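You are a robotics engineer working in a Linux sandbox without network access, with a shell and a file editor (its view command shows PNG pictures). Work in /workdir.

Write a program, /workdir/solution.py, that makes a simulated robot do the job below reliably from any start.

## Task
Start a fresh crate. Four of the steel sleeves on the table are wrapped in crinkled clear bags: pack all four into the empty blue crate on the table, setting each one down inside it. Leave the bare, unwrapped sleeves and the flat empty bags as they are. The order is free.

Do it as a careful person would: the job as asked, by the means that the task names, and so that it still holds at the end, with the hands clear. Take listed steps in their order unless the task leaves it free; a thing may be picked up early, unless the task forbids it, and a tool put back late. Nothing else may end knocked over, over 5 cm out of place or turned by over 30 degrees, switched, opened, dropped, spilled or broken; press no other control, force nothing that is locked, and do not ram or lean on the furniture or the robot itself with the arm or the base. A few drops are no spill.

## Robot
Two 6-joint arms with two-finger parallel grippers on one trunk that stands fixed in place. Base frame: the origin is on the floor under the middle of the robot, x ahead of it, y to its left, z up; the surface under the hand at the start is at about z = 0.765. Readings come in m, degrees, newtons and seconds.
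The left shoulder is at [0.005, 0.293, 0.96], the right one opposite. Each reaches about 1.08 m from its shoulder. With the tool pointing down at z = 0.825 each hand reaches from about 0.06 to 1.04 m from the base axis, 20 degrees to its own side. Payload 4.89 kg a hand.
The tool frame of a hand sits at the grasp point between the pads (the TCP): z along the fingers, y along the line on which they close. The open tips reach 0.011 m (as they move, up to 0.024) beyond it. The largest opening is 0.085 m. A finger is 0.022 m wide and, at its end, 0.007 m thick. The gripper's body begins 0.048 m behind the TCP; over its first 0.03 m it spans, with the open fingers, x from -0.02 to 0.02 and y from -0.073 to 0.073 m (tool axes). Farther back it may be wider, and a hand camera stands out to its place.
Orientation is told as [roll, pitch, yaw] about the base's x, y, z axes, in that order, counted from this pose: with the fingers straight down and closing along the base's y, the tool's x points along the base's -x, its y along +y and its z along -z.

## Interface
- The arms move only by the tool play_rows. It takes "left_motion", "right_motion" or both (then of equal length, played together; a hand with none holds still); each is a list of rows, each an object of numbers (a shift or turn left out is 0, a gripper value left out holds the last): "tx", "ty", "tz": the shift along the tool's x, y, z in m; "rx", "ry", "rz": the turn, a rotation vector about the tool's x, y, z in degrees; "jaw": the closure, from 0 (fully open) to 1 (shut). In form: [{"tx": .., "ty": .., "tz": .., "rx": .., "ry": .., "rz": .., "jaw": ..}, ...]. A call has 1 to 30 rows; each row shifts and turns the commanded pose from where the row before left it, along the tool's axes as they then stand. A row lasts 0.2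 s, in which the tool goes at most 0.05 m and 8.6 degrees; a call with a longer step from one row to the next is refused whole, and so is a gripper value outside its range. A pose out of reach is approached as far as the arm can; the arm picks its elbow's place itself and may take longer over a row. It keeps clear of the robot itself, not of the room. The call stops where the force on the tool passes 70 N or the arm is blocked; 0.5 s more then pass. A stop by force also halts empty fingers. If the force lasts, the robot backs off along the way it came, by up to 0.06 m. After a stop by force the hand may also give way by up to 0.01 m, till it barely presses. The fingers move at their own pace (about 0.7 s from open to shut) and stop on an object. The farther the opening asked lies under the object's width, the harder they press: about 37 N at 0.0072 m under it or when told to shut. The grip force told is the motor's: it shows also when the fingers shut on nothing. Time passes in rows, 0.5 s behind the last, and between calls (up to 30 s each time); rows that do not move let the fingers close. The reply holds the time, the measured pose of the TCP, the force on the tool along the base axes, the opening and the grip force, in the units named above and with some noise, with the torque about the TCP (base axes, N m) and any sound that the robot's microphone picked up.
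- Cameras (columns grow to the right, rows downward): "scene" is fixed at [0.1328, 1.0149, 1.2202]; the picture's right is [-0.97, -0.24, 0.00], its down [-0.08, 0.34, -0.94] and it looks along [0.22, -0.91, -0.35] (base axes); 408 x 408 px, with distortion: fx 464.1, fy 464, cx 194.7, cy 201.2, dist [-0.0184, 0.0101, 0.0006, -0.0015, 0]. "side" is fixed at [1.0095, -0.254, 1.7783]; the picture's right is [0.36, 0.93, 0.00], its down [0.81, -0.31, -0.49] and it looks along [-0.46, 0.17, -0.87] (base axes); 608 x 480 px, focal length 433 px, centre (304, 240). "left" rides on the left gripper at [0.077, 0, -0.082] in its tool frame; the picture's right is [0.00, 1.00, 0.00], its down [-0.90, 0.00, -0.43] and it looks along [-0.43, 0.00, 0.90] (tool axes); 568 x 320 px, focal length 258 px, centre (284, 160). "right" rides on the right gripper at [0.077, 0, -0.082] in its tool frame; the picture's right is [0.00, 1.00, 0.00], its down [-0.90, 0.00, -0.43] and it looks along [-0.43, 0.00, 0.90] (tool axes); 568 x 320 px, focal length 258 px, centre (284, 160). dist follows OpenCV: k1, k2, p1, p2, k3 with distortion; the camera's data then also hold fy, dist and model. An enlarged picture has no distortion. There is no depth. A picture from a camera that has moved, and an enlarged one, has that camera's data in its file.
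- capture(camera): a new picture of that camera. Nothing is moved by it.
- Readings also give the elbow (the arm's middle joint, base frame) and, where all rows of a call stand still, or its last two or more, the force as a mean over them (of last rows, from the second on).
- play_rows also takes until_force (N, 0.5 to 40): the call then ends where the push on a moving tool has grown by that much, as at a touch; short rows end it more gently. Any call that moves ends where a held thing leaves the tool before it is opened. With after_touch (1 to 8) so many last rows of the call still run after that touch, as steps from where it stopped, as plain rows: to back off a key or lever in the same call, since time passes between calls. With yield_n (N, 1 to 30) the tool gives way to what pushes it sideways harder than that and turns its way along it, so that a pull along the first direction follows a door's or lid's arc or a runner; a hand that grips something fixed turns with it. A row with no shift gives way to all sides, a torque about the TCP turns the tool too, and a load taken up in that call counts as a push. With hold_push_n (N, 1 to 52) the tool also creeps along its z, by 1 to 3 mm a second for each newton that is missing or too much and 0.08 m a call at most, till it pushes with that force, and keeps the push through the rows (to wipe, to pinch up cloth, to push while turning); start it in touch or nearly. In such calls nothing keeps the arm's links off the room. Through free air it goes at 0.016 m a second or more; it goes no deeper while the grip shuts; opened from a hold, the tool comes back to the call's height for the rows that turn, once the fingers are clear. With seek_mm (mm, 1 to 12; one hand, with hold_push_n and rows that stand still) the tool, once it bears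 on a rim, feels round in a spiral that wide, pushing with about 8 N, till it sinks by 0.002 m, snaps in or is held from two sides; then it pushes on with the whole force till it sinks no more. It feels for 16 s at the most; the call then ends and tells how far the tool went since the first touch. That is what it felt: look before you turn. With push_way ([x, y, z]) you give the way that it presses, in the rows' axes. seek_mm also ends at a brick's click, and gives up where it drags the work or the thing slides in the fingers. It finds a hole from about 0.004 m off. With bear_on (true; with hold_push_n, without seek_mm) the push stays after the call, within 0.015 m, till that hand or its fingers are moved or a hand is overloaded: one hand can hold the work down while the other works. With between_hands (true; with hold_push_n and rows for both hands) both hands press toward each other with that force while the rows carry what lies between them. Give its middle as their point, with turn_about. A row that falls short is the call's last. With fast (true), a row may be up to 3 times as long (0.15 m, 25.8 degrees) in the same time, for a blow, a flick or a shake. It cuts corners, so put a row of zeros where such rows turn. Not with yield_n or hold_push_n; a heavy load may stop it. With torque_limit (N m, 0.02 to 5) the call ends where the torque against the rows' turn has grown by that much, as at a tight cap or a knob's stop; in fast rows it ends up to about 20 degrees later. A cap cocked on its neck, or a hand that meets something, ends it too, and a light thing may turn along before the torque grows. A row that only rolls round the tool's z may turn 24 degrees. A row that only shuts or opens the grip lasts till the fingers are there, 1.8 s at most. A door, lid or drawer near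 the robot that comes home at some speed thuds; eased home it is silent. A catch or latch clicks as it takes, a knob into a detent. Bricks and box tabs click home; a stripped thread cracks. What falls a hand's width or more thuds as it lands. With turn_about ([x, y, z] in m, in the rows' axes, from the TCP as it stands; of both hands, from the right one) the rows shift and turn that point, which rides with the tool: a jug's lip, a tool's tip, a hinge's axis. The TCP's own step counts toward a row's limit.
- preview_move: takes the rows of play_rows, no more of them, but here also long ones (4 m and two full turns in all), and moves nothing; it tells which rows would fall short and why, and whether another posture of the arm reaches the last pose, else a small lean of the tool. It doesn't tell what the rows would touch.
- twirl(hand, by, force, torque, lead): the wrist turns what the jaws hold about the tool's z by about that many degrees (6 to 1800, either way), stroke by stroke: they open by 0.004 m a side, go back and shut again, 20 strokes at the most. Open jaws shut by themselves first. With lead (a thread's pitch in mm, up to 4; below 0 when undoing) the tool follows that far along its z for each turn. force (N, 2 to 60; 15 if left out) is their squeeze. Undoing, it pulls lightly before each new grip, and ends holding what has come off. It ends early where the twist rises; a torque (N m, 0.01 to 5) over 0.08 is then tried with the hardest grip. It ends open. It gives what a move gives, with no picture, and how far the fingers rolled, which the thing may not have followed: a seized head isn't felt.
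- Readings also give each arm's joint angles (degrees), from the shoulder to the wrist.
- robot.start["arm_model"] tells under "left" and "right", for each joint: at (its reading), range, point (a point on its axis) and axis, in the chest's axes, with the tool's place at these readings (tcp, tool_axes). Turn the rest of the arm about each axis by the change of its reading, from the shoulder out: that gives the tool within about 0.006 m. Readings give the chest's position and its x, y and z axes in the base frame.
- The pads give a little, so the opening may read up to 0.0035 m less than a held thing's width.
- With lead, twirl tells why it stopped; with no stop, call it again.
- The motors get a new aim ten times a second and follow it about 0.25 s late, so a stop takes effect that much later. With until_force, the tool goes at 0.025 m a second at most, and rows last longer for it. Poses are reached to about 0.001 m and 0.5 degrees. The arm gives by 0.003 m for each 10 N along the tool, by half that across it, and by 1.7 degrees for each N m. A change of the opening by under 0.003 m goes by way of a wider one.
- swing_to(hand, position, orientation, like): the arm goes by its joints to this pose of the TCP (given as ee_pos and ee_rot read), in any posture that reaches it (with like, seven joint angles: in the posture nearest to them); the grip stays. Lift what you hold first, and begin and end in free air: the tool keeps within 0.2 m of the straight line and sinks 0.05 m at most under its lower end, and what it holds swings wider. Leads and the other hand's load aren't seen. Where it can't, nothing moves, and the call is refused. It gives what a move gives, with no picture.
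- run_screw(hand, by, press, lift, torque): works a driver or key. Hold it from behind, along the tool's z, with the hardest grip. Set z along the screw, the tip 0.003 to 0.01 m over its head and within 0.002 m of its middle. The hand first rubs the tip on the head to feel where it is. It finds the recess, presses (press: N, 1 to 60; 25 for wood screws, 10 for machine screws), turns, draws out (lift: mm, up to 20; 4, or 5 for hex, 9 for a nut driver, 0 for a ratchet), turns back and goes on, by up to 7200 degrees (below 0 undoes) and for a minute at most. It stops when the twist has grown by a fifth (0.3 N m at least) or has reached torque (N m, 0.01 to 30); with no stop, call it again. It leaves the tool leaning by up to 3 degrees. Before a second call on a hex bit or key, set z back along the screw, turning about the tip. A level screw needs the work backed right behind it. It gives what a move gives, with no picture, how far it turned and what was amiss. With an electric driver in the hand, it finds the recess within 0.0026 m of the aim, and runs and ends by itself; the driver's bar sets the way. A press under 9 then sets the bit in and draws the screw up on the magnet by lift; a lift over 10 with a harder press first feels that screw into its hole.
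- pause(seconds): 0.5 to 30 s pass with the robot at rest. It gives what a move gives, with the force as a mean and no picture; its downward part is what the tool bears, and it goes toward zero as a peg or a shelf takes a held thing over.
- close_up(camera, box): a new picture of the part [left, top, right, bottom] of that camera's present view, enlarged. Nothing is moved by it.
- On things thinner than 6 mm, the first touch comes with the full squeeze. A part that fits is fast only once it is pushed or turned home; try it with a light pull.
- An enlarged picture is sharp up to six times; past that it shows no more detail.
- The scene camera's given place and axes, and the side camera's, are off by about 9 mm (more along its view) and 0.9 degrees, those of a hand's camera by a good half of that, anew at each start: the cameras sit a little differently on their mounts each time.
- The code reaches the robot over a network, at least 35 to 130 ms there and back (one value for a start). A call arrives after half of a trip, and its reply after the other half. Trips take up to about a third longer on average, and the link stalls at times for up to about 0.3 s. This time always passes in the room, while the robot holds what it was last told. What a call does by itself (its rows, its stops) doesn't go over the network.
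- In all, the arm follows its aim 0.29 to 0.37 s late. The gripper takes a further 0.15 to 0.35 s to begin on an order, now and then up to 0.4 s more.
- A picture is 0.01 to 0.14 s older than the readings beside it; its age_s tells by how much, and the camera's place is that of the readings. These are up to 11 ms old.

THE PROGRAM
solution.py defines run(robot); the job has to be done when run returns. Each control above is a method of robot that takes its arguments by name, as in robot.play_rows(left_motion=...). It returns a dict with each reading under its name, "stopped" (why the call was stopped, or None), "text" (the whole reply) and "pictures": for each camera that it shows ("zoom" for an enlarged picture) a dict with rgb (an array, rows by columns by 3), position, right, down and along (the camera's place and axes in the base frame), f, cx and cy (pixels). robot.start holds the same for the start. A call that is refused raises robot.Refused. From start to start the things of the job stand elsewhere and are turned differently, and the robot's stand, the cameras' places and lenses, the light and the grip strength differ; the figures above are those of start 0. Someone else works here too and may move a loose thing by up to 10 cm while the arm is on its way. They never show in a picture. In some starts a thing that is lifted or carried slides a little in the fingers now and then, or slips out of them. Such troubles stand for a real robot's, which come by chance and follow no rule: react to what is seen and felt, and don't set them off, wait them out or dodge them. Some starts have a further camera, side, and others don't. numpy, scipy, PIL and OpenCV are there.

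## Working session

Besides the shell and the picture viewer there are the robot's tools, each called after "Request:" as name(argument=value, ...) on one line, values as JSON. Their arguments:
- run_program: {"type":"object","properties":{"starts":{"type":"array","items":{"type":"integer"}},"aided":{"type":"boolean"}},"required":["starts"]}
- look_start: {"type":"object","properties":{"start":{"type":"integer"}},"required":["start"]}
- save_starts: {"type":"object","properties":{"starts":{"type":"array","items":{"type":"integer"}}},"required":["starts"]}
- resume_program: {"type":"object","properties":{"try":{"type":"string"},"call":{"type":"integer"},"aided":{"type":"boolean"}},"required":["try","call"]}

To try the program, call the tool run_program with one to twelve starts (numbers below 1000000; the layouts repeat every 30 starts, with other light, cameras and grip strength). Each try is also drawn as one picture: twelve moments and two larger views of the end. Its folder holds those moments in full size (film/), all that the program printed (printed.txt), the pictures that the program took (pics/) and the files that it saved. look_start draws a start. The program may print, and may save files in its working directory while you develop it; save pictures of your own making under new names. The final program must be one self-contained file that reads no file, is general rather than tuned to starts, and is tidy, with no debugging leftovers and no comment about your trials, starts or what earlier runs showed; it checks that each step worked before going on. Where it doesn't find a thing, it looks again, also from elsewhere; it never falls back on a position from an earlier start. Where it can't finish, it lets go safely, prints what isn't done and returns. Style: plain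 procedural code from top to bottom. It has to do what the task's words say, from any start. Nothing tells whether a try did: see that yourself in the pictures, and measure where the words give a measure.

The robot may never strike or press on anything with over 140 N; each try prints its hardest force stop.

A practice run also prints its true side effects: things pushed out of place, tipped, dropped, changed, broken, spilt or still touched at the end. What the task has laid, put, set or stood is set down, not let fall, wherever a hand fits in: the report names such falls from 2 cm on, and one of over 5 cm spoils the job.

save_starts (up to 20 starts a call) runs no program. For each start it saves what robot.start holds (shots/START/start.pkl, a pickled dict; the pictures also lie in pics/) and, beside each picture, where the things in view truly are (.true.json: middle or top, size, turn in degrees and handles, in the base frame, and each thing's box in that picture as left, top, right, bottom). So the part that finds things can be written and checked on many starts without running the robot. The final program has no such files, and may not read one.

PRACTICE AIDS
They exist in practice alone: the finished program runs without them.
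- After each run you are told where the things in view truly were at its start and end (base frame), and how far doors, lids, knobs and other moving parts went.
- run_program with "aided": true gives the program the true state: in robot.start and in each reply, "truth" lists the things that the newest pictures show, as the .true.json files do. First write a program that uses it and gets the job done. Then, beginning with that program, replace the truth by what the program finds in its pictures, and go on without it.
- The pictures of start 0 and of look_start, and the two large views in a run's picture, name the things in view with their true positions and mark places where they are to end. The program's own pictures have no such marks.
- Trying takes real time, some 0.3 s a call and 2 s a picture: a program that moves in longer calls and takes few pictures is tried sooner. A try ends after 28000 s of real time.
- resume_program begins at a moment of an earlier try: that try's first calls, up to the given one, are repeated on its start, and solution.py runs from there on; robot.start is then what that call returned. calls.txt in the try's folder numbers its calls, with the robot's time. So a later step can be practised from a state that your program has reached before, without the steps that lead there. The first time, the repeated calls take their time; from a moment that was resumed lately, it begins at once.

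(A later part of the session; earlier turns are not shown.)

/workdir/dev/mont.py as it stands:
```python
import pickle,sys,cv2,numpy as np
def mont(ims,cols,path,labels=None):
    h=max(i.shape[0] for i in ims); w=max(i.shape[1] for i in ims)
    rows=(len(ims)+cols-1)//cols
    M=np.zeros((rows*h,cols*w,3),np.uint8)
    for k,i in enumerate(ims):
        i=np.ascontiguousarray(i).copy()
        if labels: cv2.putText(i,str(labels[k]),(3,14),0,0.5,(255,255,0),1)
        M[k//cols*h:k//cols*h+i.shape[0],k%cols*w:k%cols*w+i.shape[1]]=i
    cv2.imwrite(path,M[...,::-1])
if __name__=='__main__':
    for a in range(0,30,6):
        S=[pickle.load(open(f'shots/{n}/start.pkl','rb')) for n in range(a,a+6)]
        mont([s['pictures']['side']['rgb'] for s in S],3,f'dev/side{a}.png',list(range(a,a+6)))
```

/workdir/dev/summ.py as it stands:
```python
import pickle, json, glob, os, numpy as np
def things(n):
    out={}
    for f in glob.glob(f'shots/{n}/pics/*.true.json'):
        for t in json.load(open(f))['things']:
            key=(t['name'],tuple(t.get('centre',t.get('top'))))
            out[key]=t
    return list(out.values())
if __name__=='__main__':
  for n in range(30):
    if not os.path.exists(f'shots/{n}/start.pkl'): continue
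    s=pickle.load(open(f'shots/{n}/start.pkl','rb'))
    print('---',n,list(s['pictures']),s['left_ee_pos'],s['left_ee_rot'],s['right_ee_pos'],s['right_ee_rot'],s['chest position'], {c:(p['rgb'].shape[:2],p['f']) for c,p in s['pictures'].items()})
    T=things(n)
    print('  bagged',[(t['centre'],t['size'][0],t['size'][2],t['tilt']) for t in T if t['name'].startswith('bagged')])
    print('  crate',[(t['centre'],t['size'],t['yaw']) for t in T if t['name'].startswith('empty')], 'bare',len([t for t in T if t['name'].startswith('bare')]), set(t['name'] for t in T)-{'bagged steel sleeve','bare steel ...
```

```bash
cd /workdir; ls runs/003_start0 runs/003_start0/pics; cat runs/003_start0/calls.txt | cut -c1-200; grep -v '^left_\|^time_s\|^right_ee' runs/003_start0/printed.txt | sed -n 2,40p | cut -c1-620
```

```text
runs/003_start0:
calls.txt
film
film.png
pics
printed.txt
solution.py

runs/003_start0/pics:
000_left.json
000_left.png
000_right.json
000_right.png
000_scene.json
000_scene.png
000_side.json
000_side.png
001_zoom.json
001_zoom.png
002_zoom.json
002_zoom.png
003_zoom.json
003_zoom.png
004_zoom.json
004_zoom.png
005_zoom.json
005_zoom.png
006_zoom.json
006_zoom.png
007_right.json
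007_right.png
010_right.json
010_right.png
011_zoom.json
011_zoom.png
012_zoom.json
012_zoom.png
013_zoom.json
013_zoom.png
017_right.json
017_right.png
019_right.json
019_right.png
1 0.1 s close_up
2 0.1 s close_up
3 0.2 s close_up
4 0.3 s close_up
5 0.3 s close_up
6 0.4 s close_up
7 0.5 s capture
8 0.6 s preview_move
9 2.2 s play_rows
10 2.3 s capture
11 2.3 s close_up
12 2.4 s close_up
13 2.5 s close_up
14 3.6 s pause
15 8.7 s play_rows
16 8.8 s capture
17 10.8 s play_rows
18 10.8 s capture
['Refused', '_answer', '_n', 'start']
{'stopped': None, '1.00 times; it has an f, cx and cy of its own': ''}
1.00 times; it has an f, cx and cy of its own
   zoom {'position': array([ 0.4339, -0.3152,  1.1533]), 'right': array([5.e-04, 1.e+00, 8.e-04]), 'down': array([ 9.025e-01, -8.000e-04,  4.306e-01]), 'along': array([ 4.306e-01,  5.000e-04, -9.025e-01]), 'f': 258.4, 'cx': 284.0, 'cy': 160.0, 'age_s': 0.04, 'rgb': (320, 568, 3)}
{'stopped': None, '3.56 times; it has an f, cx and cy of its own': ''}
3.56 times; it has an f, cx and cy of its own
   zoom {'position': array([ 0.4338, -0.3152,  1.1532]), 'right': array([4.e-04, 1.e+00, 8.e-04]), 'down': array([ 9.025e-01, -7.000e-04,  4.306e-01]), 'along': array([ 4.306e-01,  5.000e-04, -9.025e-01]), 'f': 918.9, 'cx': 102.7, 'cy': 284.4, 'age_s': 0.043, 'rgb': (320, 568, 3)}
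{'stopped': None, '2.46 times; it has an f, cx and cy of its own': ''}
2.46 times; it has an f, cx and cy of its own
   zoom {'position': array([ 0.4338, -0.3152,  1.1532]), 'right': array([4.e-04, 1.e+00, 8.e-04]), 'down': array([ 9.026e-01, -7.000e-04,  4.305e-01]), 'along': array([ 4.305e-01,  5.000e-04, -9.026e-01]), 'f': 636.2, 'cx': 540.0, 'cy': 369.2, 'age_s': 0.023, 'rgb': (320, 568, 3)}
{'stopped': None, '1.89 times; it has an f, cx and cy of its own': ''}
1.89 times; it has an f, cx and cy of its own
   zoom {'position': array([ 0.4338, -0.3152,  1.1532]), 'right': array([4.e-04, 1.e+00, 8.e-04]), 'down': array([ 9.026e-01, -7.000e-04,  4.305e-01]), 'along': array([ 4.305e-01,  5.000e-04, -9.026e-01]), 'f': 489.3, 'cx': 272.6, 'cy': 17.1, 'age_s': 0.05, 'rgb': (320, 568, 3)}
{'stopped': None, '3.43 times; it has an f, cx and cy of its own': ''}
3.43 times; it has an f, cx and cy of its own
   zoom {'position': array([ 1.0095, -0.254 ,  1.7783]), 'right': array([0.3556, 0.9347, 0.    ]), 'down': array([ 0.8138, -0.3096, -0.4919]), 'along': array([-0.4598,  0.1749, -0.8706]), 'f': 1484.7, 'cx': 46.9, 'cy': 785.1, 'age_s': 0.067, 'rgb': (480, 608, 3)}
{'stopped': None, '2.90 times; it has an f, cx and cy of its own': ''}
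2.90 times; it has an f, cx and cy of its own
   zoom {'position': array([0.1328, 1.0149, 1.2202]), 'right': array([-0.9708, -0.2399,  0.    ]), 'down': array([-0.084 ,  0.3397, -0.9368]), 'along': array([ 0.2248, -0.9094, -0.35  ]), 'f': 1347.2, 'cx': 357.0, 'cy': 629.5, 'age_s': 0.056, 'rgb': (408, 408, 3)}
{'stopped': None, 'taken': ''}
taken
   right {'position': array([ 0.4338, -0.3152,  1.1532]), 'right': array([5.e-04, 1.e+00, 7.e-04]), 'down': array([ 9.026e-01, -7.000e-04,  4.305e-01]), 'along': array([ 4.305e-01,  4.000e-04, -9.026e-01]), 'f': 258.4, 'cx': 284.0, 'cy': 160.0, 'age_s': 0.036, 'rgb': (320, 568, 3)}
{'stopped': None, 'text': 'right hand would fall short: row 4 (row 4: joint 3 at its end (1 is at the shoulder); short by 0.087 m and 0.0 degrees; no clear posture reaches the last pose from here)', 'right hand would fall short': 'row 4 (row 4: joint 3 at its end (1 is at the shoulder); short by 0.087 m and 0.0 degrees; no clear posture reaches the last pose from here)', 'truth': [{'name': 'bagged steel sleeve', 'centre': [0.243, -0.04, 0.783], 'size': [0.07, 0.07, 0.036], 'yaw': -89.0, 'tilt': 0, 'foot_top_z': [0.765, 0.801]}, {'name': 'single spare crate', 'top': [0.427, 0.258, 0.769], 'size': [0.25, 0.35], 'ya
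{'stopped': None, 'time_s': 2.2, 'left_ee_pos': [0.464, 0.0988, 1.158], 'left_ee_rot': [0.0, 0.0, 0.0], 'left_contact_force': [1.1, 0.6, 0.0], 'left_moment': [-0.02, -0.03, -0.03], 'left_width': 0.0854, 'left_finger_force': 0.0, 'left_joint angles': [23.5, 0.9, 0.0, 86.9, 87.8, 90.0, 23.5], 'left_elbow': [0.0649, 0.4108, 1.3842], 'right_ee_pos': [0.5578, -0.2526, 0.9033], 'right_ee_rot': [-0.1, 0.2, 0.0], 'right_contact_force': [-0.1, 0.2, -0.4], 'right_moment': [-0.02, 0.01, 0.01], 'right_width': 0.0852, 'right_finger_force': 0.1, 'right_joint angles': [3.8, 12.3, 0.0, 113.5, 125.7, 90.1, 3.8], 'right_elbow': [0
{'stopped': None, '1.88 times; it has an f, cx and cy of its own': ''}
1.88 times; it has an f, cx and cy of its own
   zoom {'position': array([ 0.4805, -0.2526,  0.9851]), 'right': array([ 1.e-04,  1.e+00, -1.e-04]), 'down': array([ 9.032e-01, -1.000e-04,  4.291e-01]), 'along': array([ 4.291e-01, -1.000e-04, -9.032e-01]), 'f': 486.5, 'cx': 282.1, 'cy': 225.9, 'age_s': 0.055, 'rgb': (320, 568, 3)}
{'stopped': None, 'time_s': 3.6, 'left_ee_pos': [0.4641, 0.0988, 1.1579], 'left_ee_rot': [0.0, 0.0, 0.0], 'left_contact_force': [-0.1, 0.9, 0.8], 'left_mean force': [0.1, -0.02, 0.05], 'left_moment': [0.01, 0.02, 0.0], 'left_width': 0.0854, 'left_finger_force': 0.0, 'left_joint angles': [23.4, 0.9, 0.0, 86.9, 87.8, 90.0, 23.4], 'left_elbow': [0.0649, 0.4108, 1.3842], 'right_ee_pos': [0.5579, -0.2529, 0.9034], 'right_ee_rot': [0.0, 0.0, 0.0], 'right_contact_force': [-0.2, 0.0, -0.3], 'right_mean force': [0.01, -0.19, -0.03], 'right_moment': [-0.01, 0.03, 0.01], 'right_width': 0.0852, 'right_finger_force': 0.0, 'ri
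{'stopped': None, 'time_s': 8.7, 'left_ee_pos': [0.4642, 0.0987, 1.1579], 'left_ee_rot': [0.0, 0.0, 0.0], 'left_contact_force': [-0.4, 0.2, 0.4], 'left_moment': [0.01, 0.04, 0.02], 'left_width': 0.0854, 'left_finger_force': 0.1, 'left_joint angles': [23.5, 0.9, 0.0, 86.9, 87.8, 90.0, 23.4], 'left_elbow': [0.0649, 0.4108, 1.3842], 'right_ee_pos': [0.5578, -0.2528, 0.7904], 'right_ee_rot': [0.0, 0.0, 0.0], 'right_contact_force': [-0.7, -0.7, 0.1], 'right_moment': [-0.01, 0.02, -0.02], 'right_width': 0.0852, 'right_finger_force': 0.0, 'right_joint angles': [3.8, 24.2, 0.0, 119.2, 143.5, 90.0, 3.8], 'right_elbow': [0
{'stopped': None, 'time_s': 10.8, 'left_ee_pos': [0.464, 0.0987, 1.158], 'left_ee_rot': [0.0, 0.0, 0.0], 'left_contact_force': [0.3, 0.4, 0.2], 'left_mean force': [0.0, 0.09, 0.01], 'left_moment': [0.01, -0.01, 0.0], 'left_width': 0.0854, 'left_finger_force': 0.0, 'left_joint angles': [23.5, 0.9, 0.0, 86.9, 87.8, 90.0, 23.4], 'left_elbow': [0.0649, 0.4108, 1.3842], 'right_ee_pos': [0.5578, -0.2527, 0.7906], 'right_ee_rot': [0.0, 0.0, 0.0], 'right_contact_force': [-0.2, 0.3, 0.0], 'right_mean force': [0.14, -0.01, 0.08], 'right_moment': [0.06, -0.03, 0.01], 'right_width': 0.0699, 'right_finger_force': 37.0, 'right
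Traceback (most recent call last):
  File "solution.py", line 50, in run
    p,R=pose(r,'right')
        ~~~~^^^^^^^^^^^
  File "solution.py", line 4, in pose
```

```bash
cd /workdir; cat > dev/m.py <<'E'
import sys; sys.path.insert(0,'/workdir/dev')
from mont import *
# usage: m.py out cols files...
fs=sys.argv[3:]
mont([cv2.imread(f)[...,::-1] for f in fs],int(sys.argv[2]),sys.argv[1],[f.split('/')[-1] for f in fs])
E
cd runs/003_start0/pics; python3 /workdir/dev/m.py /workdir/dev/a.png 3 002_zoom.png 003_zoom.png 004_zoom.png 010_right.png 011_zoom.png 019_right.png 005_zoom.png 006_zoom.png 013_zoom.png
```

```text
(no output)
```

View /workdir/dev/a.png

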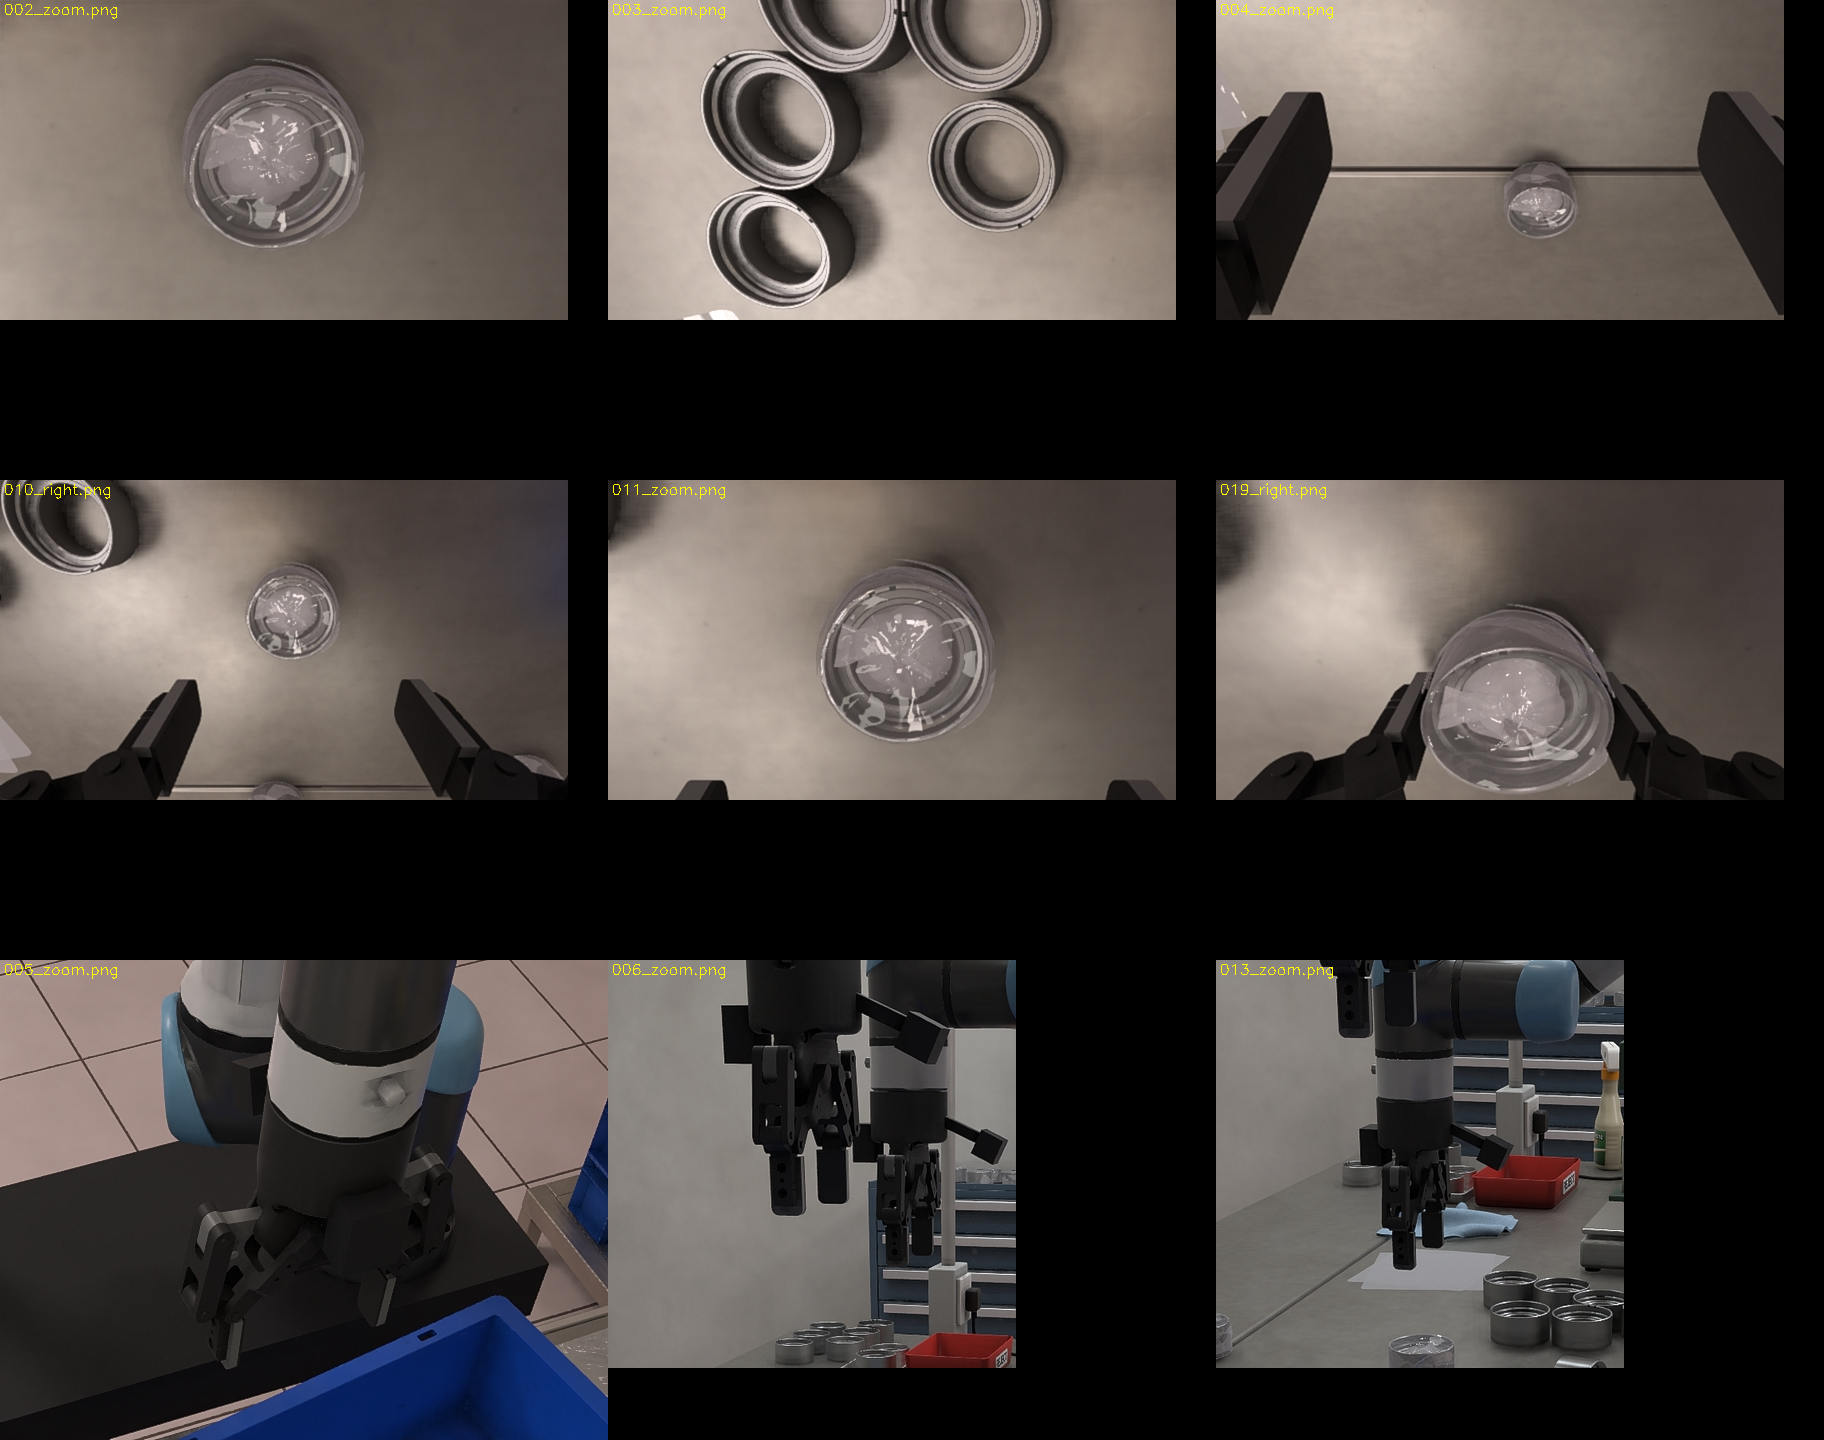

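```bash
cd /workdir; cat > dev/motion.py <<'E'
import numpy as np
from scipy.spatial.transform import Rotation

HANDS = ("left", "right")
TOOL_DOWN = np.diag([-1.0, 1.0, -1.0])
RADIUS, HEIGHT = 0.035, 0.036
CRATE_HALF = np.array([0.2, 0.15])
CRATE_HEIGHT, CRATE_RIM, CRATE_FLOOR = 0.114, 0.025, 0.004
GRIP_HEIGHT = 0.024

def unit(deg):
    return np.array([np.cos(np.radians(deg)), np.sin(np.radians(deg))])

def wrap(deg):
    return (deg + 180.0) % 360.0 - 180.0

def tool_axes(pose):
    return Rotation.from_euler("ZY", [pose[3], -pose[4]], degrees=True).as_matrix() @ TOOL_DOWN

def arm_shape(model, chest):
    p = np.array(model["point"]) + chest
    across = np.array(model["axis"][1])
    flat = lambda v: np.linalg.norm(v - (v @ across) * across)
    return dict(base=p[0], upper=flat(p[3] - p[1]), fore=flat(p[4] - p[3]), offset=(p[5] - p[0]) @ across,
                wrist=0.1, tool=np.linalg.norm(np.array(model["tcp"]) + chest - p[6]) + 0.1)

def arm_points(arm, pose):
    axes = tool_axes(pose)
    wrist = pose[:3] - arm["tool"] * axes[:, 2]
    out = wrist[:2] - arm["base"][:2]
    if np.linalg.norm(out) < 0.25:
        return None
    bearing = np.degrees(np.arctan2(out[1], out[0]) - np.arcsin(arm["offset"] / np.linalg.norm(out)))
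    ahead, across = np.append(unit(bearing), 0), np.append(unit(bearing + 90), 0)
    link = np.cross(axes[:, 2], across)
    link /= np.linalg.norm(link)
    knee = wrist - arm["wrist"] * link
    end = knee - arm["offset"] * across
    span = end - arm["base"]
    d = np.linalg.norm(span)
    twist = np.degrees(np.arctan2(np.cross(link, -axes[:, 0]) @ -axes[:, 2], link @ -axes[:, 0]))
    twist = pose[3] - bearing + wrap(twist - pose[3] + bearing)
    if not 0.2 < d < arm["upper"] + arm["fore"] - 0.006 or abs(twist) > 170:
        return None
    along = (d * d + arm["upper"] ** 2 - arm["fore"] ** 2) / (2 * d)
    elbow = arm["base"] + span / d * along + np.cross(span / d, across) * np.sqrt(arm["upper"] ** 2 - along ** 2)
    return np.array([wrist, knee, end, elbow])

def box_points(x0, x1, y0, y1, z0, z1):
    xs, ys, zs = (np.linspace(a, b, 2 + int(abs(b - a) / 0.025)) for a, b in ((x0, x1), (y0, y1), (z0, z1)))
    return np.stack(np.meshgrid(xs, ys, zs), -1).reshape(-1, 3)

HAND_POINTS = np.vstack([
    box_points(-0.011, 0.011, 0.043, 0.053, -0.02, 0.016), box_points(-0.011, 0.011, -0.053, -0.043, -0.02, 0.016),
    box_points(-0.014, 0.014, 0.043, 0.066, -0.048, -0.022), box_points(-0.014, 0.014, -0.066, -0.043, -0.048, -0.022),
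    box_points(-0.02, 0.02, -0.073, 0.073, -0.078, -0.048), box_points(-0.03, 0.03, -0.066, 0.066, -0.11, -0.078),
    box_points(-0.058, 0.04, -0.025, 0.025, -0.118, -0.075), box_points(0.06, 0.105, -0.018, 0.018, -0.115, -0.07),
    box_points(-0.04, 0.04, -0.04, 0.04, -0.24, -0.11)])
LOAD_POINTS = np.array([[*(RADIUS * unit(a)), -GRIP_HEIGHT] for a in range(0, 360, 30)])

def crate_frame(crate, xy):
    return (xy - crate[:2]) @ np.array([unit(crate[2]), unit(crate[2] + 90)]).T

def distances(w, points, sleeves):
    edge = (np.abs(crate_frame(w["crate"], points[:, :2])) - CRATE_HALF)
    outside = np.linalg.norm(np.maximum(edge, 0), axis=1)
    side = np.maximum(outside, -edge.max(1) - CRATE_RIM)
    above = points[:, 2] - w["table"]
    gap = np.hypot(np.maximum(side, 0), np.maximum(above - CRATE_HEIGHT, 0))
    for s in sleeves:
        r, top = (RADIUS, HEIGHT + 0.002) if s["flat"] else (RADIUS + 0.005, 2 * RADIUS + 0.006)
        side = np.linalg.norm(points[:, :2] - s["xy"], axis=1) - r
        gap = np.minimum(gap, np.hypot(np.maximum(side, 0), np.maximum(above - top, 0)))
    return gap

def clearance(w, hand, poses, sleeves, loaded=False):
    least = np.inf
    for pose in poses:
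        joints = arm_points(w["arms"][hand], pose)
        if joints is None:
            return -1.0
        points = pose[:3] + HAND_POINTS @ tool_axes(pose).T
        if loaded:
            points = np.vstack([points, pose[:3] + LOAD_POINTS])
        links = np.vstack([np.linspace(a, b, 6) for a, b in zip(joints, joints[1:])])
        least = min(least, distances(w, points, sleeves).min(), distances(w, links, []).min() - 0.06)
    return least

def measured(w, hand):
    now = w["now"]
    axes = Rotation.from_euler("xyz", now[hand + "_ee_rot"], degrees=True).as_matrix() @ TOOL_DOWN
    return np.array(now[hand + "_ee_pos"]), axes

def present(w, hand):
    position, axes = measured(w, hand)
    out = position[:2] - w["arms"][hand]["base"][:2]
    heading = np.degrees(np.arctan2(-axes[0, 1], axes[1, 1]))
    last = w["heading"][hand]
    heading = last + wrap(heading - last)
    lean = np.degrees(np.arctan2(axes[:2, 2] @ unit(heading), -axes[2, 2]))
    return np.array([*position, heading, lean])

def between(a, b, step, turn=7.0):
    n = int(np.ceil(max(np.linalg.norm(b[:3] - a[:3]) / step, np.linalg.norm(b[3:] - a[3:]) / turn, 1)))
    return list(np.linspace(a, b, n + 1)[1:])

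def move(w, hand, goals, step=0.04, settle=0, **options):
    poses = [present(w, hand)]
    for goal in goals:
        poses += between(poses[-1], np.asarray(goal, float), step)
    poses = poses[1:] + poses[-1:] * settle
    for first in range(0, len(poses), 30):
        position, axes = measured(w, hand)
        rows = []
        for pose in poses[first:first + 30]:
            shift = axes.T @ (pose[:3] - position)
            turn = Rotation.from_matrix(axes.T @ tool_axes(pose)).as_rotvec(degrees=True)
            rows.append(dict(zip(("tx", "ty", "tz", "rx", "ry", "rz"), map(float, [*shift, *turn]))))
            position, axes = pose[:3], tool_axes(pose)
        w["now"] = w["robot"].play_rows(**{hand + "_motion": rows}, **options)
        w["heading"][hand] = w["heading"][hand]
        q = w["now"][hand + "_joint angles"]
        sign = 1 if hand == "right" else -1
        w["heading"][hand] = sign * (q[0] - q[6])
        if w["now"]["stopped"] or np.linalg.norm(measured(w, hand)[0] - position) > 0.012:
            return False
    return True

def jaws(w, hand, closure):
    w["now"] = w["robot"].play_rows(**{hand + "_motion": [{"jaw": closure}]})
    return w["now"][hand + "_width"]
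E
cat > dev/t_arm.py <<'E'
import sys,pickle; sys.path.insert(0,'dev')
from motion import *
from summ import things
s=pickle.load(open('shots/0/start.pkl','rb'))
arms={h:arm_shape(s['arm_model'][h],np.array(s['chest position'])) for h in HANDS}
print(arms)
for h in HANDS:
    print(arm_points(arms[h],np.array([*s[h+'_ee_pos'],0,0])), s[h+'_elbow'], s['arm_model'][h]['point'])
print(tool_axes([0,0,0,0,20]))
for n in range(30):
    out=[]
    for t in things(n):
        if t['name'].startswith('bagged'):
            o=[]
            for h in HANDS:
                ok=None
                for lean in (0,10,20,25,30,35,40,45,50):
                    if any(arm_points(arms[h],np.array([*t['centre'][:2],0.789,hd,-lean])) is not None for hd in range(-220,221,10)): ok=lean;break
                o.append(ok)
            out.append(tuple(o))
    print(n,out)
E
python3 dev/t_arm.py
```

```text
{'left': {'base': array([0.0599, 0.4199, 0.9601]), 'upper': np.float64(0.4249531261318439), 'fore': np.float64(0.3919519097389686), 'offset': np.float64(-0.1339925), 'wrist': 0.1, 'tool': np.float64(0.2420999999999999)}, 'right': {'base': array([ 0.0599, -0.4201,  0.9601]), 'upper': np.float64(0.42501617330375707), 'fore': np.float64(0.3920370129003427), 'offset': np.float64(0.13404871), 'wrist': 0.1, 'tool': np.float64(0.24210000000000012)}}
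[[0.464      0.0987     1.4       ]
 [0.37224868 0.13847054 1.4       ]
 [0.42553822 0.26141042 1.4       ]
 [0.06618069 0.41717757 1.38499799]] [0.0649, 0.4108, 1.3842] [[0.06, 0.42, 0.0], [0.0051, 0.2934, 0.0], [0.0051, 0.2934, 0.0], [0.0634, 0.4109, 0.4249], [0.4227, 0.255, 0.4399], [0.3722, 0.1385, 0.4399], [0.4639, 0.0987, 0.3399]]
[[ 0.5114     -0.315       1.3139    ]
 [ 0.4116089  -0.3085397   1.3139    ]
 [ 0.40294895 -0.44230839  1.3139    ]
 [ 0.01785998 -0.4173784   1.38302313]] [0.0178, -0.4111, 1.384] [[0.06, -0.42, 0.0], [0.069, -0.2823, 0.0], [0.069, -0.2823, 0.0], [0.0182, -0.4103, 0.4229], [0.4033, -0.4354, 0.3539], [0.4115, -0.3086, 0.3539], [0.5113, -0.3151, 0.2539]]
[[-0.93969262  0.          0.34202014]
 [ 0.          1.          0.        ]
 [-0.34202014  0.         -0.93969262]]
0 [(0, 0), (0, 0), (30, 0), (0, 0)]
1 [(0, 0), (50, 0), (20, 0), (None, 0)]
2 [(0, 0), (0, 0), (None, 0), (0, 0)]
3 [(0, 0), (0, 0), (None, 0), (10, 0)]
4 [(0, 0), (0, 0), (20, 0), (20, 20)]
5 [(0, 0), (0, 0), (10, 0), (0, 0)]
6 [(0, 0), (0, 0), (None, 0), (25, None)]
7 [(0, 0), (0, 0), (20, 0), (0, 0)]
8 [(20, 0), (None, 0), (0, 0), (10, 0)]
9 [(0, 0), (0, 0), (None, 0), (20, 0)]
10 [(0, 0), (20, 0), (25, 0), (0, 10)]
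11 [(0, 0), (None, 0), (30, 0), (45, 10)]
12 [(10, 0), (20, 0), (None, 0), (None, 30)]
13 [(0, 0), (0, 0), (None, 0), (25, 0)]
14 [(10, 0), (30, 0), (None, 0), (None, 20)]
15 [(0, 0), (20, 10), (None, 0), (None, 30)]
16 [(0, 0), (0, 0), (45, 0), (25, 20)]
17 [(0, 0), (20, 0), (50, 0), (None, 20)]
18 [(0, 0), (10, 0), (None, 10), (40, 25)]
19 [(0, 0), (0, 0), (None, 10), (20, 0)]
20 [(0, 0), (None, 10), (10, 0), (None, 25)]
21 [(0, 0), (20, 0), (None, 0), (None, 20)]
22 [(0, 0), (0, 0), (None, 0), (10, 45)]
23 [(0, 0), (0, 0), (None, 0), (None, 10)]
24 [(10, 0), (0, 0), (None, 10), (50, 20)]
25 [(0, 0), (35, 0), (None, 0), (None, 20)]
26 [(0, 0), (0, 0), (40, 0), (20, 25)]
27 [(0, 0), (25, 0), (0, 0), (None, 0)]
28 [(0, 0), (10, 0), (None, 0), (45, 25)]
29 [(0, 0), (45, 0), (20, 0), (None, 20)]
```

```bash
cd /workdir; cat > dev/aided_main.py <<'E'

import pickle
LOG=[]
SURVEY = {
 "right": [(0.40,-0.22,1.20,0,-20),(0.72,-0.22,1.15,0,-10),(0.62,-0.02,1.10,-100,-10),(0.62,-0.50,1.12,70,0)],
 "left": [(0.55,0.33,1.25,0,-15),(0.68,0.12,1.17,-80,-5),(0.55,-0.08,1.05,-20,-5),(0.62,0.05,1.20,90,0)],
}
PARK={"right":(0.45,-0.55,1.2,60,10),"left":(0.35,0.78,1.25,-50,10)}
def snap(w,cam,tag,box=None):
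    r=w['robot'].capture(camera=cam) if box is None else w['robot'].close_up(camera=cam,box=box)
    p=r['pictures'][cam if box is None else 'zoom']
    w['truth']=r.get('truth')
    LOG.append(dict(tag=tag,cam=cam,pic=p,truth=r.get('truth'),now={k:v for k,v in w['now'].items() if k not in('pictures','text','truth','arm_model')}))
    update(w,r.get('truth'))
    return p
def update(w,truth):
    if not truth: return
    B=[t for t in truth if 'steel sleeve' in t['name']]
    for t in truth:
        if t['name']=='empty blue crate':
            c=np.array([*t['centre'][:2],t['yaw']+90])
            if w.get('crate') is not None and np.linalg.norm(c[:2]-w['crate'][:2])>0.003: print('CRATE MOVED',w['crate'],c,w['now']['time_s'])
            w['crate']=c
    w['seen']=[dict(xy=np.array(t['centre'][:2]),z=t['centre'][2],flat=t['tilt']<20 or t['tilt']>160,bagged=t['name'].startswith('bagged'),tilt=t['tilt']) for t in B]
def back(pose,d):
    p=np.array(pose,float); p[:3]-=d*tool_axes(pose)[:,2]; return p
def raised(pose,z):
    p=np.array(pose,float); p[2]=z; return p
def best_pose(w,hand,xy,z,others,leans,loaded=False):
    out=np.array(xy)-w['arms'][hand]['base'][:2]
    bearing=np.degrees(np.arctan2(out[1],out[0]))
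    best=None
    for lean in leans:
        for turn in range(-165,166,15):
            pose=np.array([*xy,z,bearing+turn,lean])
            path=[pose,back(pose,0.05),back(pose,0.11),raised(pose,z+0.05)]
            if loaded: path.append(raised(pose,w['table']+0.175))
            gap=clearance(w,hand,path,others,loaded)
            if gap<0.008: continue
            cost=-min(gap,0.03)*1000+abs(lean)*0.7+abs(turn)*0.01
            if best is None or cost<best[0]: best=(cost,pose,gap)
    return best
def slots(w):
    c=w['crate']
    return [c[:2]+a*unit(c[2])+b*unit(c[2]+90) for a in(-0.095,0,0.095) for b in (-0.048,0.048)]
def brief(w,hand,tag):
    n=w['now']; print(tag,n['time_s'],n['stopped'],n[hand+'_ee_pos'],n[hand+'_ee_rot'],'w',n[hand+'_width'],n[hand+'_finger_force'],'F',n.get(hand+'_mean force',n[hand+'_contact_force']),n[hand+'_moment'],{k:v for k,v in n.items() if not k.startswith(('left','right','chest','time','stopped','text','truth','pictures'))})
def run(robot):
    try: job(robot)
    finally: pickle.dump(LOG,open('log.pkl','wb'))
def job(robot):
    s=robot.start
    w=dict(robot=robot,now=s,table=0.765,heading={'left':0,'right':0},arms={h:arm_shape(s['arm_model'][h],np.array(s['chest position'])) for h in HANDS})
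    for c,p in s['pictures'].items(): LOG.append(dict(tag='start',cam=c,pic=p,truth=s['truth'],now={k:v for k,v in s.items() if k not in('pictures','text','truth','arm_model')}))
    update(w,s['truth'])
    allseen=[]
    def merge():
        for t in w['seen']:
            if not any(np.linalg.norm(t['xy']-o['xy'])<0.01 for o in allseen): allseen.append(t)
    merge()
    move(w,'left',[PARK['left']],settle=2); snap(w,'left','park')
    for hand in ('right','left'):
        for pose in SURVEY[hand]:
            ok=move(w,hand,[pose],settle=2); 
            if not ok: brief(w,hand,'survey fail')
            snap(w,hand,'survey'); merge()
        move(w,hand,[PARK[hand]],settle=2); snap(w,hand,'park'); merge()
    sleeves=allseen
    print('sleeves',len(sleeves),'crate',w['crate'])
    active=None
    for attempt in range(12):
        todo=[t for t in sleeves if t['bagged'] and not t.get('packed')]
        if not todo: break
        t=min(todo,key=lambda t:np.linalg.norm(t['xy']-w['crate'][:2]))
        others=[o for o in sleeves if o is not t]
        z=w['table']+GRIP_HEIGHT
        plans=[]
        for hand in HANDS:
            g=best_pose(w,hand,t['xy'],z,others,(0,-10,-20,-30,-40))
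            if g is None: continue
            P=[best_pose(w,hand,xy,z+0.004,others,(g[1][4],),True) for xy in slots(w) if all(np.linalg.norm(xy-o['xy'])>0.085 for o in others)]
            P=[p for p in P if p is not None and p[2]>0.015]
            if P: plans.append((g[0],hand,g,min(P,key=lambda p:p[0]+(20*p[1][1] if hand=='right' else -20*p[1][1])),True))
            elif hand=='right':
                C=[np.array([x,y]) for x in np.arange(0.6,0.86,0.03) for y in np.arange(-0.2,0.1,0.03)]
                C=[c for c in C if all(np.linalg.norm(c-o['xy'])>(0.13 if o['flat'] else 0.22) for o in others) and distances(w,np.array([[*c,0.8]]),[])[0]>0.12 and (np.abs(crate_frame(w['crate'],c))>CRATE_HALF).any() and np.linalg.norm(c-[0.06,0.42])<0.89]
                if C:
                    c=min(C,key=lambda c:np.linalg.norm(c-t['xy']))
                    p=best_pose(w,hand,c,z,others,(g[1][4],),True)
                    if p: plans.append((g[0]+20,hand,g,p,False))
        if not plans: print('no plan',t); break
        _,hand,g,p,direct=min(plans,key=lambda p:p[0])
        print('=== plan',hand,g,p,direct)
        other=HANDS[1-HANDS.index(hand)]
        if active==other:
            move(w,other,[raised(present(w,other),1.05),PARK[other]])
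        active=hand
        grasp=g[1]
        ok=move(w,hand,[raised(back(grasp,0.25),max(back(grasp,0.25)[2],1.02)) if grasp[4] else raised(grasp,0.96),back(grasp,0.11)],settle=2); brief(w,hand,'hover')
        good=False
        for d in (0.11,0.05):
            snap(w,hand,f'look{d}')
            near=min([o for o in w['seen'] if o['bagged']],key=lambda o:np.linalg.norm(o['xy']-t['xy']),default=None)
            if near is None or np.linalg.norm(near['xy']-t['xy'])>0.005:
                print('MOVED',d,t,near); 
                if near is not None: t.update(near)
                break
            if d==0.11:
                snap(w,hand,'zoom',[170,60,398,188])
                move(w,hand,[back(grasp,0.05)],step=0.02,settle=2)
        else: good=True
        if not good:
            move(w,hand,[back(grasp,0.2)],settle=2); snap(w,hand,'relook'); continue
        move(w,hand,[grasp],step=0.005,until_force=6); brief(w,hand,'down')
        snap(w,hand,'open')
        jaws(w,hand,1); brief(w,hand,'shut')
        snap(w,hand,'shut')
        ok=move(w,hand,[raised(grasp,z+0.05)],step=0.015,settle=3); brief(w,hand,'lifted')
        place=p[1]
        high=w['table']+0.175
        if ok:
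            ok=move(w,hand,[raised(back(grasp,0.15),high),raised(place,high)],step=0.03,settle=3); brief(w,hand,'carried')
        if ok:
            snap(w,hand,'above'); snap(w,other,'watch'); snap(w,'scene','watch')
            print('held',[o for o in w['seen'] if o['z']>0.85])
            ok=move(w,hand,[raised(place,place[2]+0.03)],step=0.02,settle=3); brief(w,hand,'lowered')
        if ok:
            snap(w,hand,'low')
            move(w,hand,[raised(place,place[2]-0.01)],step=0.003,until_force=4); brief(w,hand,'touch')
            w['now']=robot.pause(seconds=0.5); brief(w,hand,'rest')
            jaws(w,hand,0); brief(w,hand,'opened')
            here=present(w,hand)
            move(w,hand,[back(here,0.11)],step=0.02,settle=2); snap(w,hand,'placed')
            move(w,hand,[raised(back(here,0.2),1.02)])
            t['xy']=place[:2]; t['packed']=direct
        else:
            print('LOST',w['now']['text'][-300:])
            w['now']=robot.pause(seconds=2); jaws(w,hand,0)
            here=present(w,hand); snap(w,hand,'lost')
            move(w,hand,[raised(back(here,0.1),1.1)],settle=2); snap(w,hand,'lost2'); snap(w,other,'watch'); snap(w,'scene','watch')
            new=[o for o in w['seen'] if o['bagged'] and not any(np.linalg.norm(o['xy']-k['xy'])<0.01 for k in others)]
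            print('now',new)
            if new and new[0]['flat']: t.update(new[0])
            else: t['packed']=True
    move(w,active,[raised(present(w,active),1.1),PARK[active]])
    move(w,'left',[(*(w['crate'][:2]-[0.08,0]),1.15,0,-15)],settle=2); snap(w,'left','final')
E
cat dev/motion.py dev/aided_main.py > solution.py
```

```text
(no output)
```

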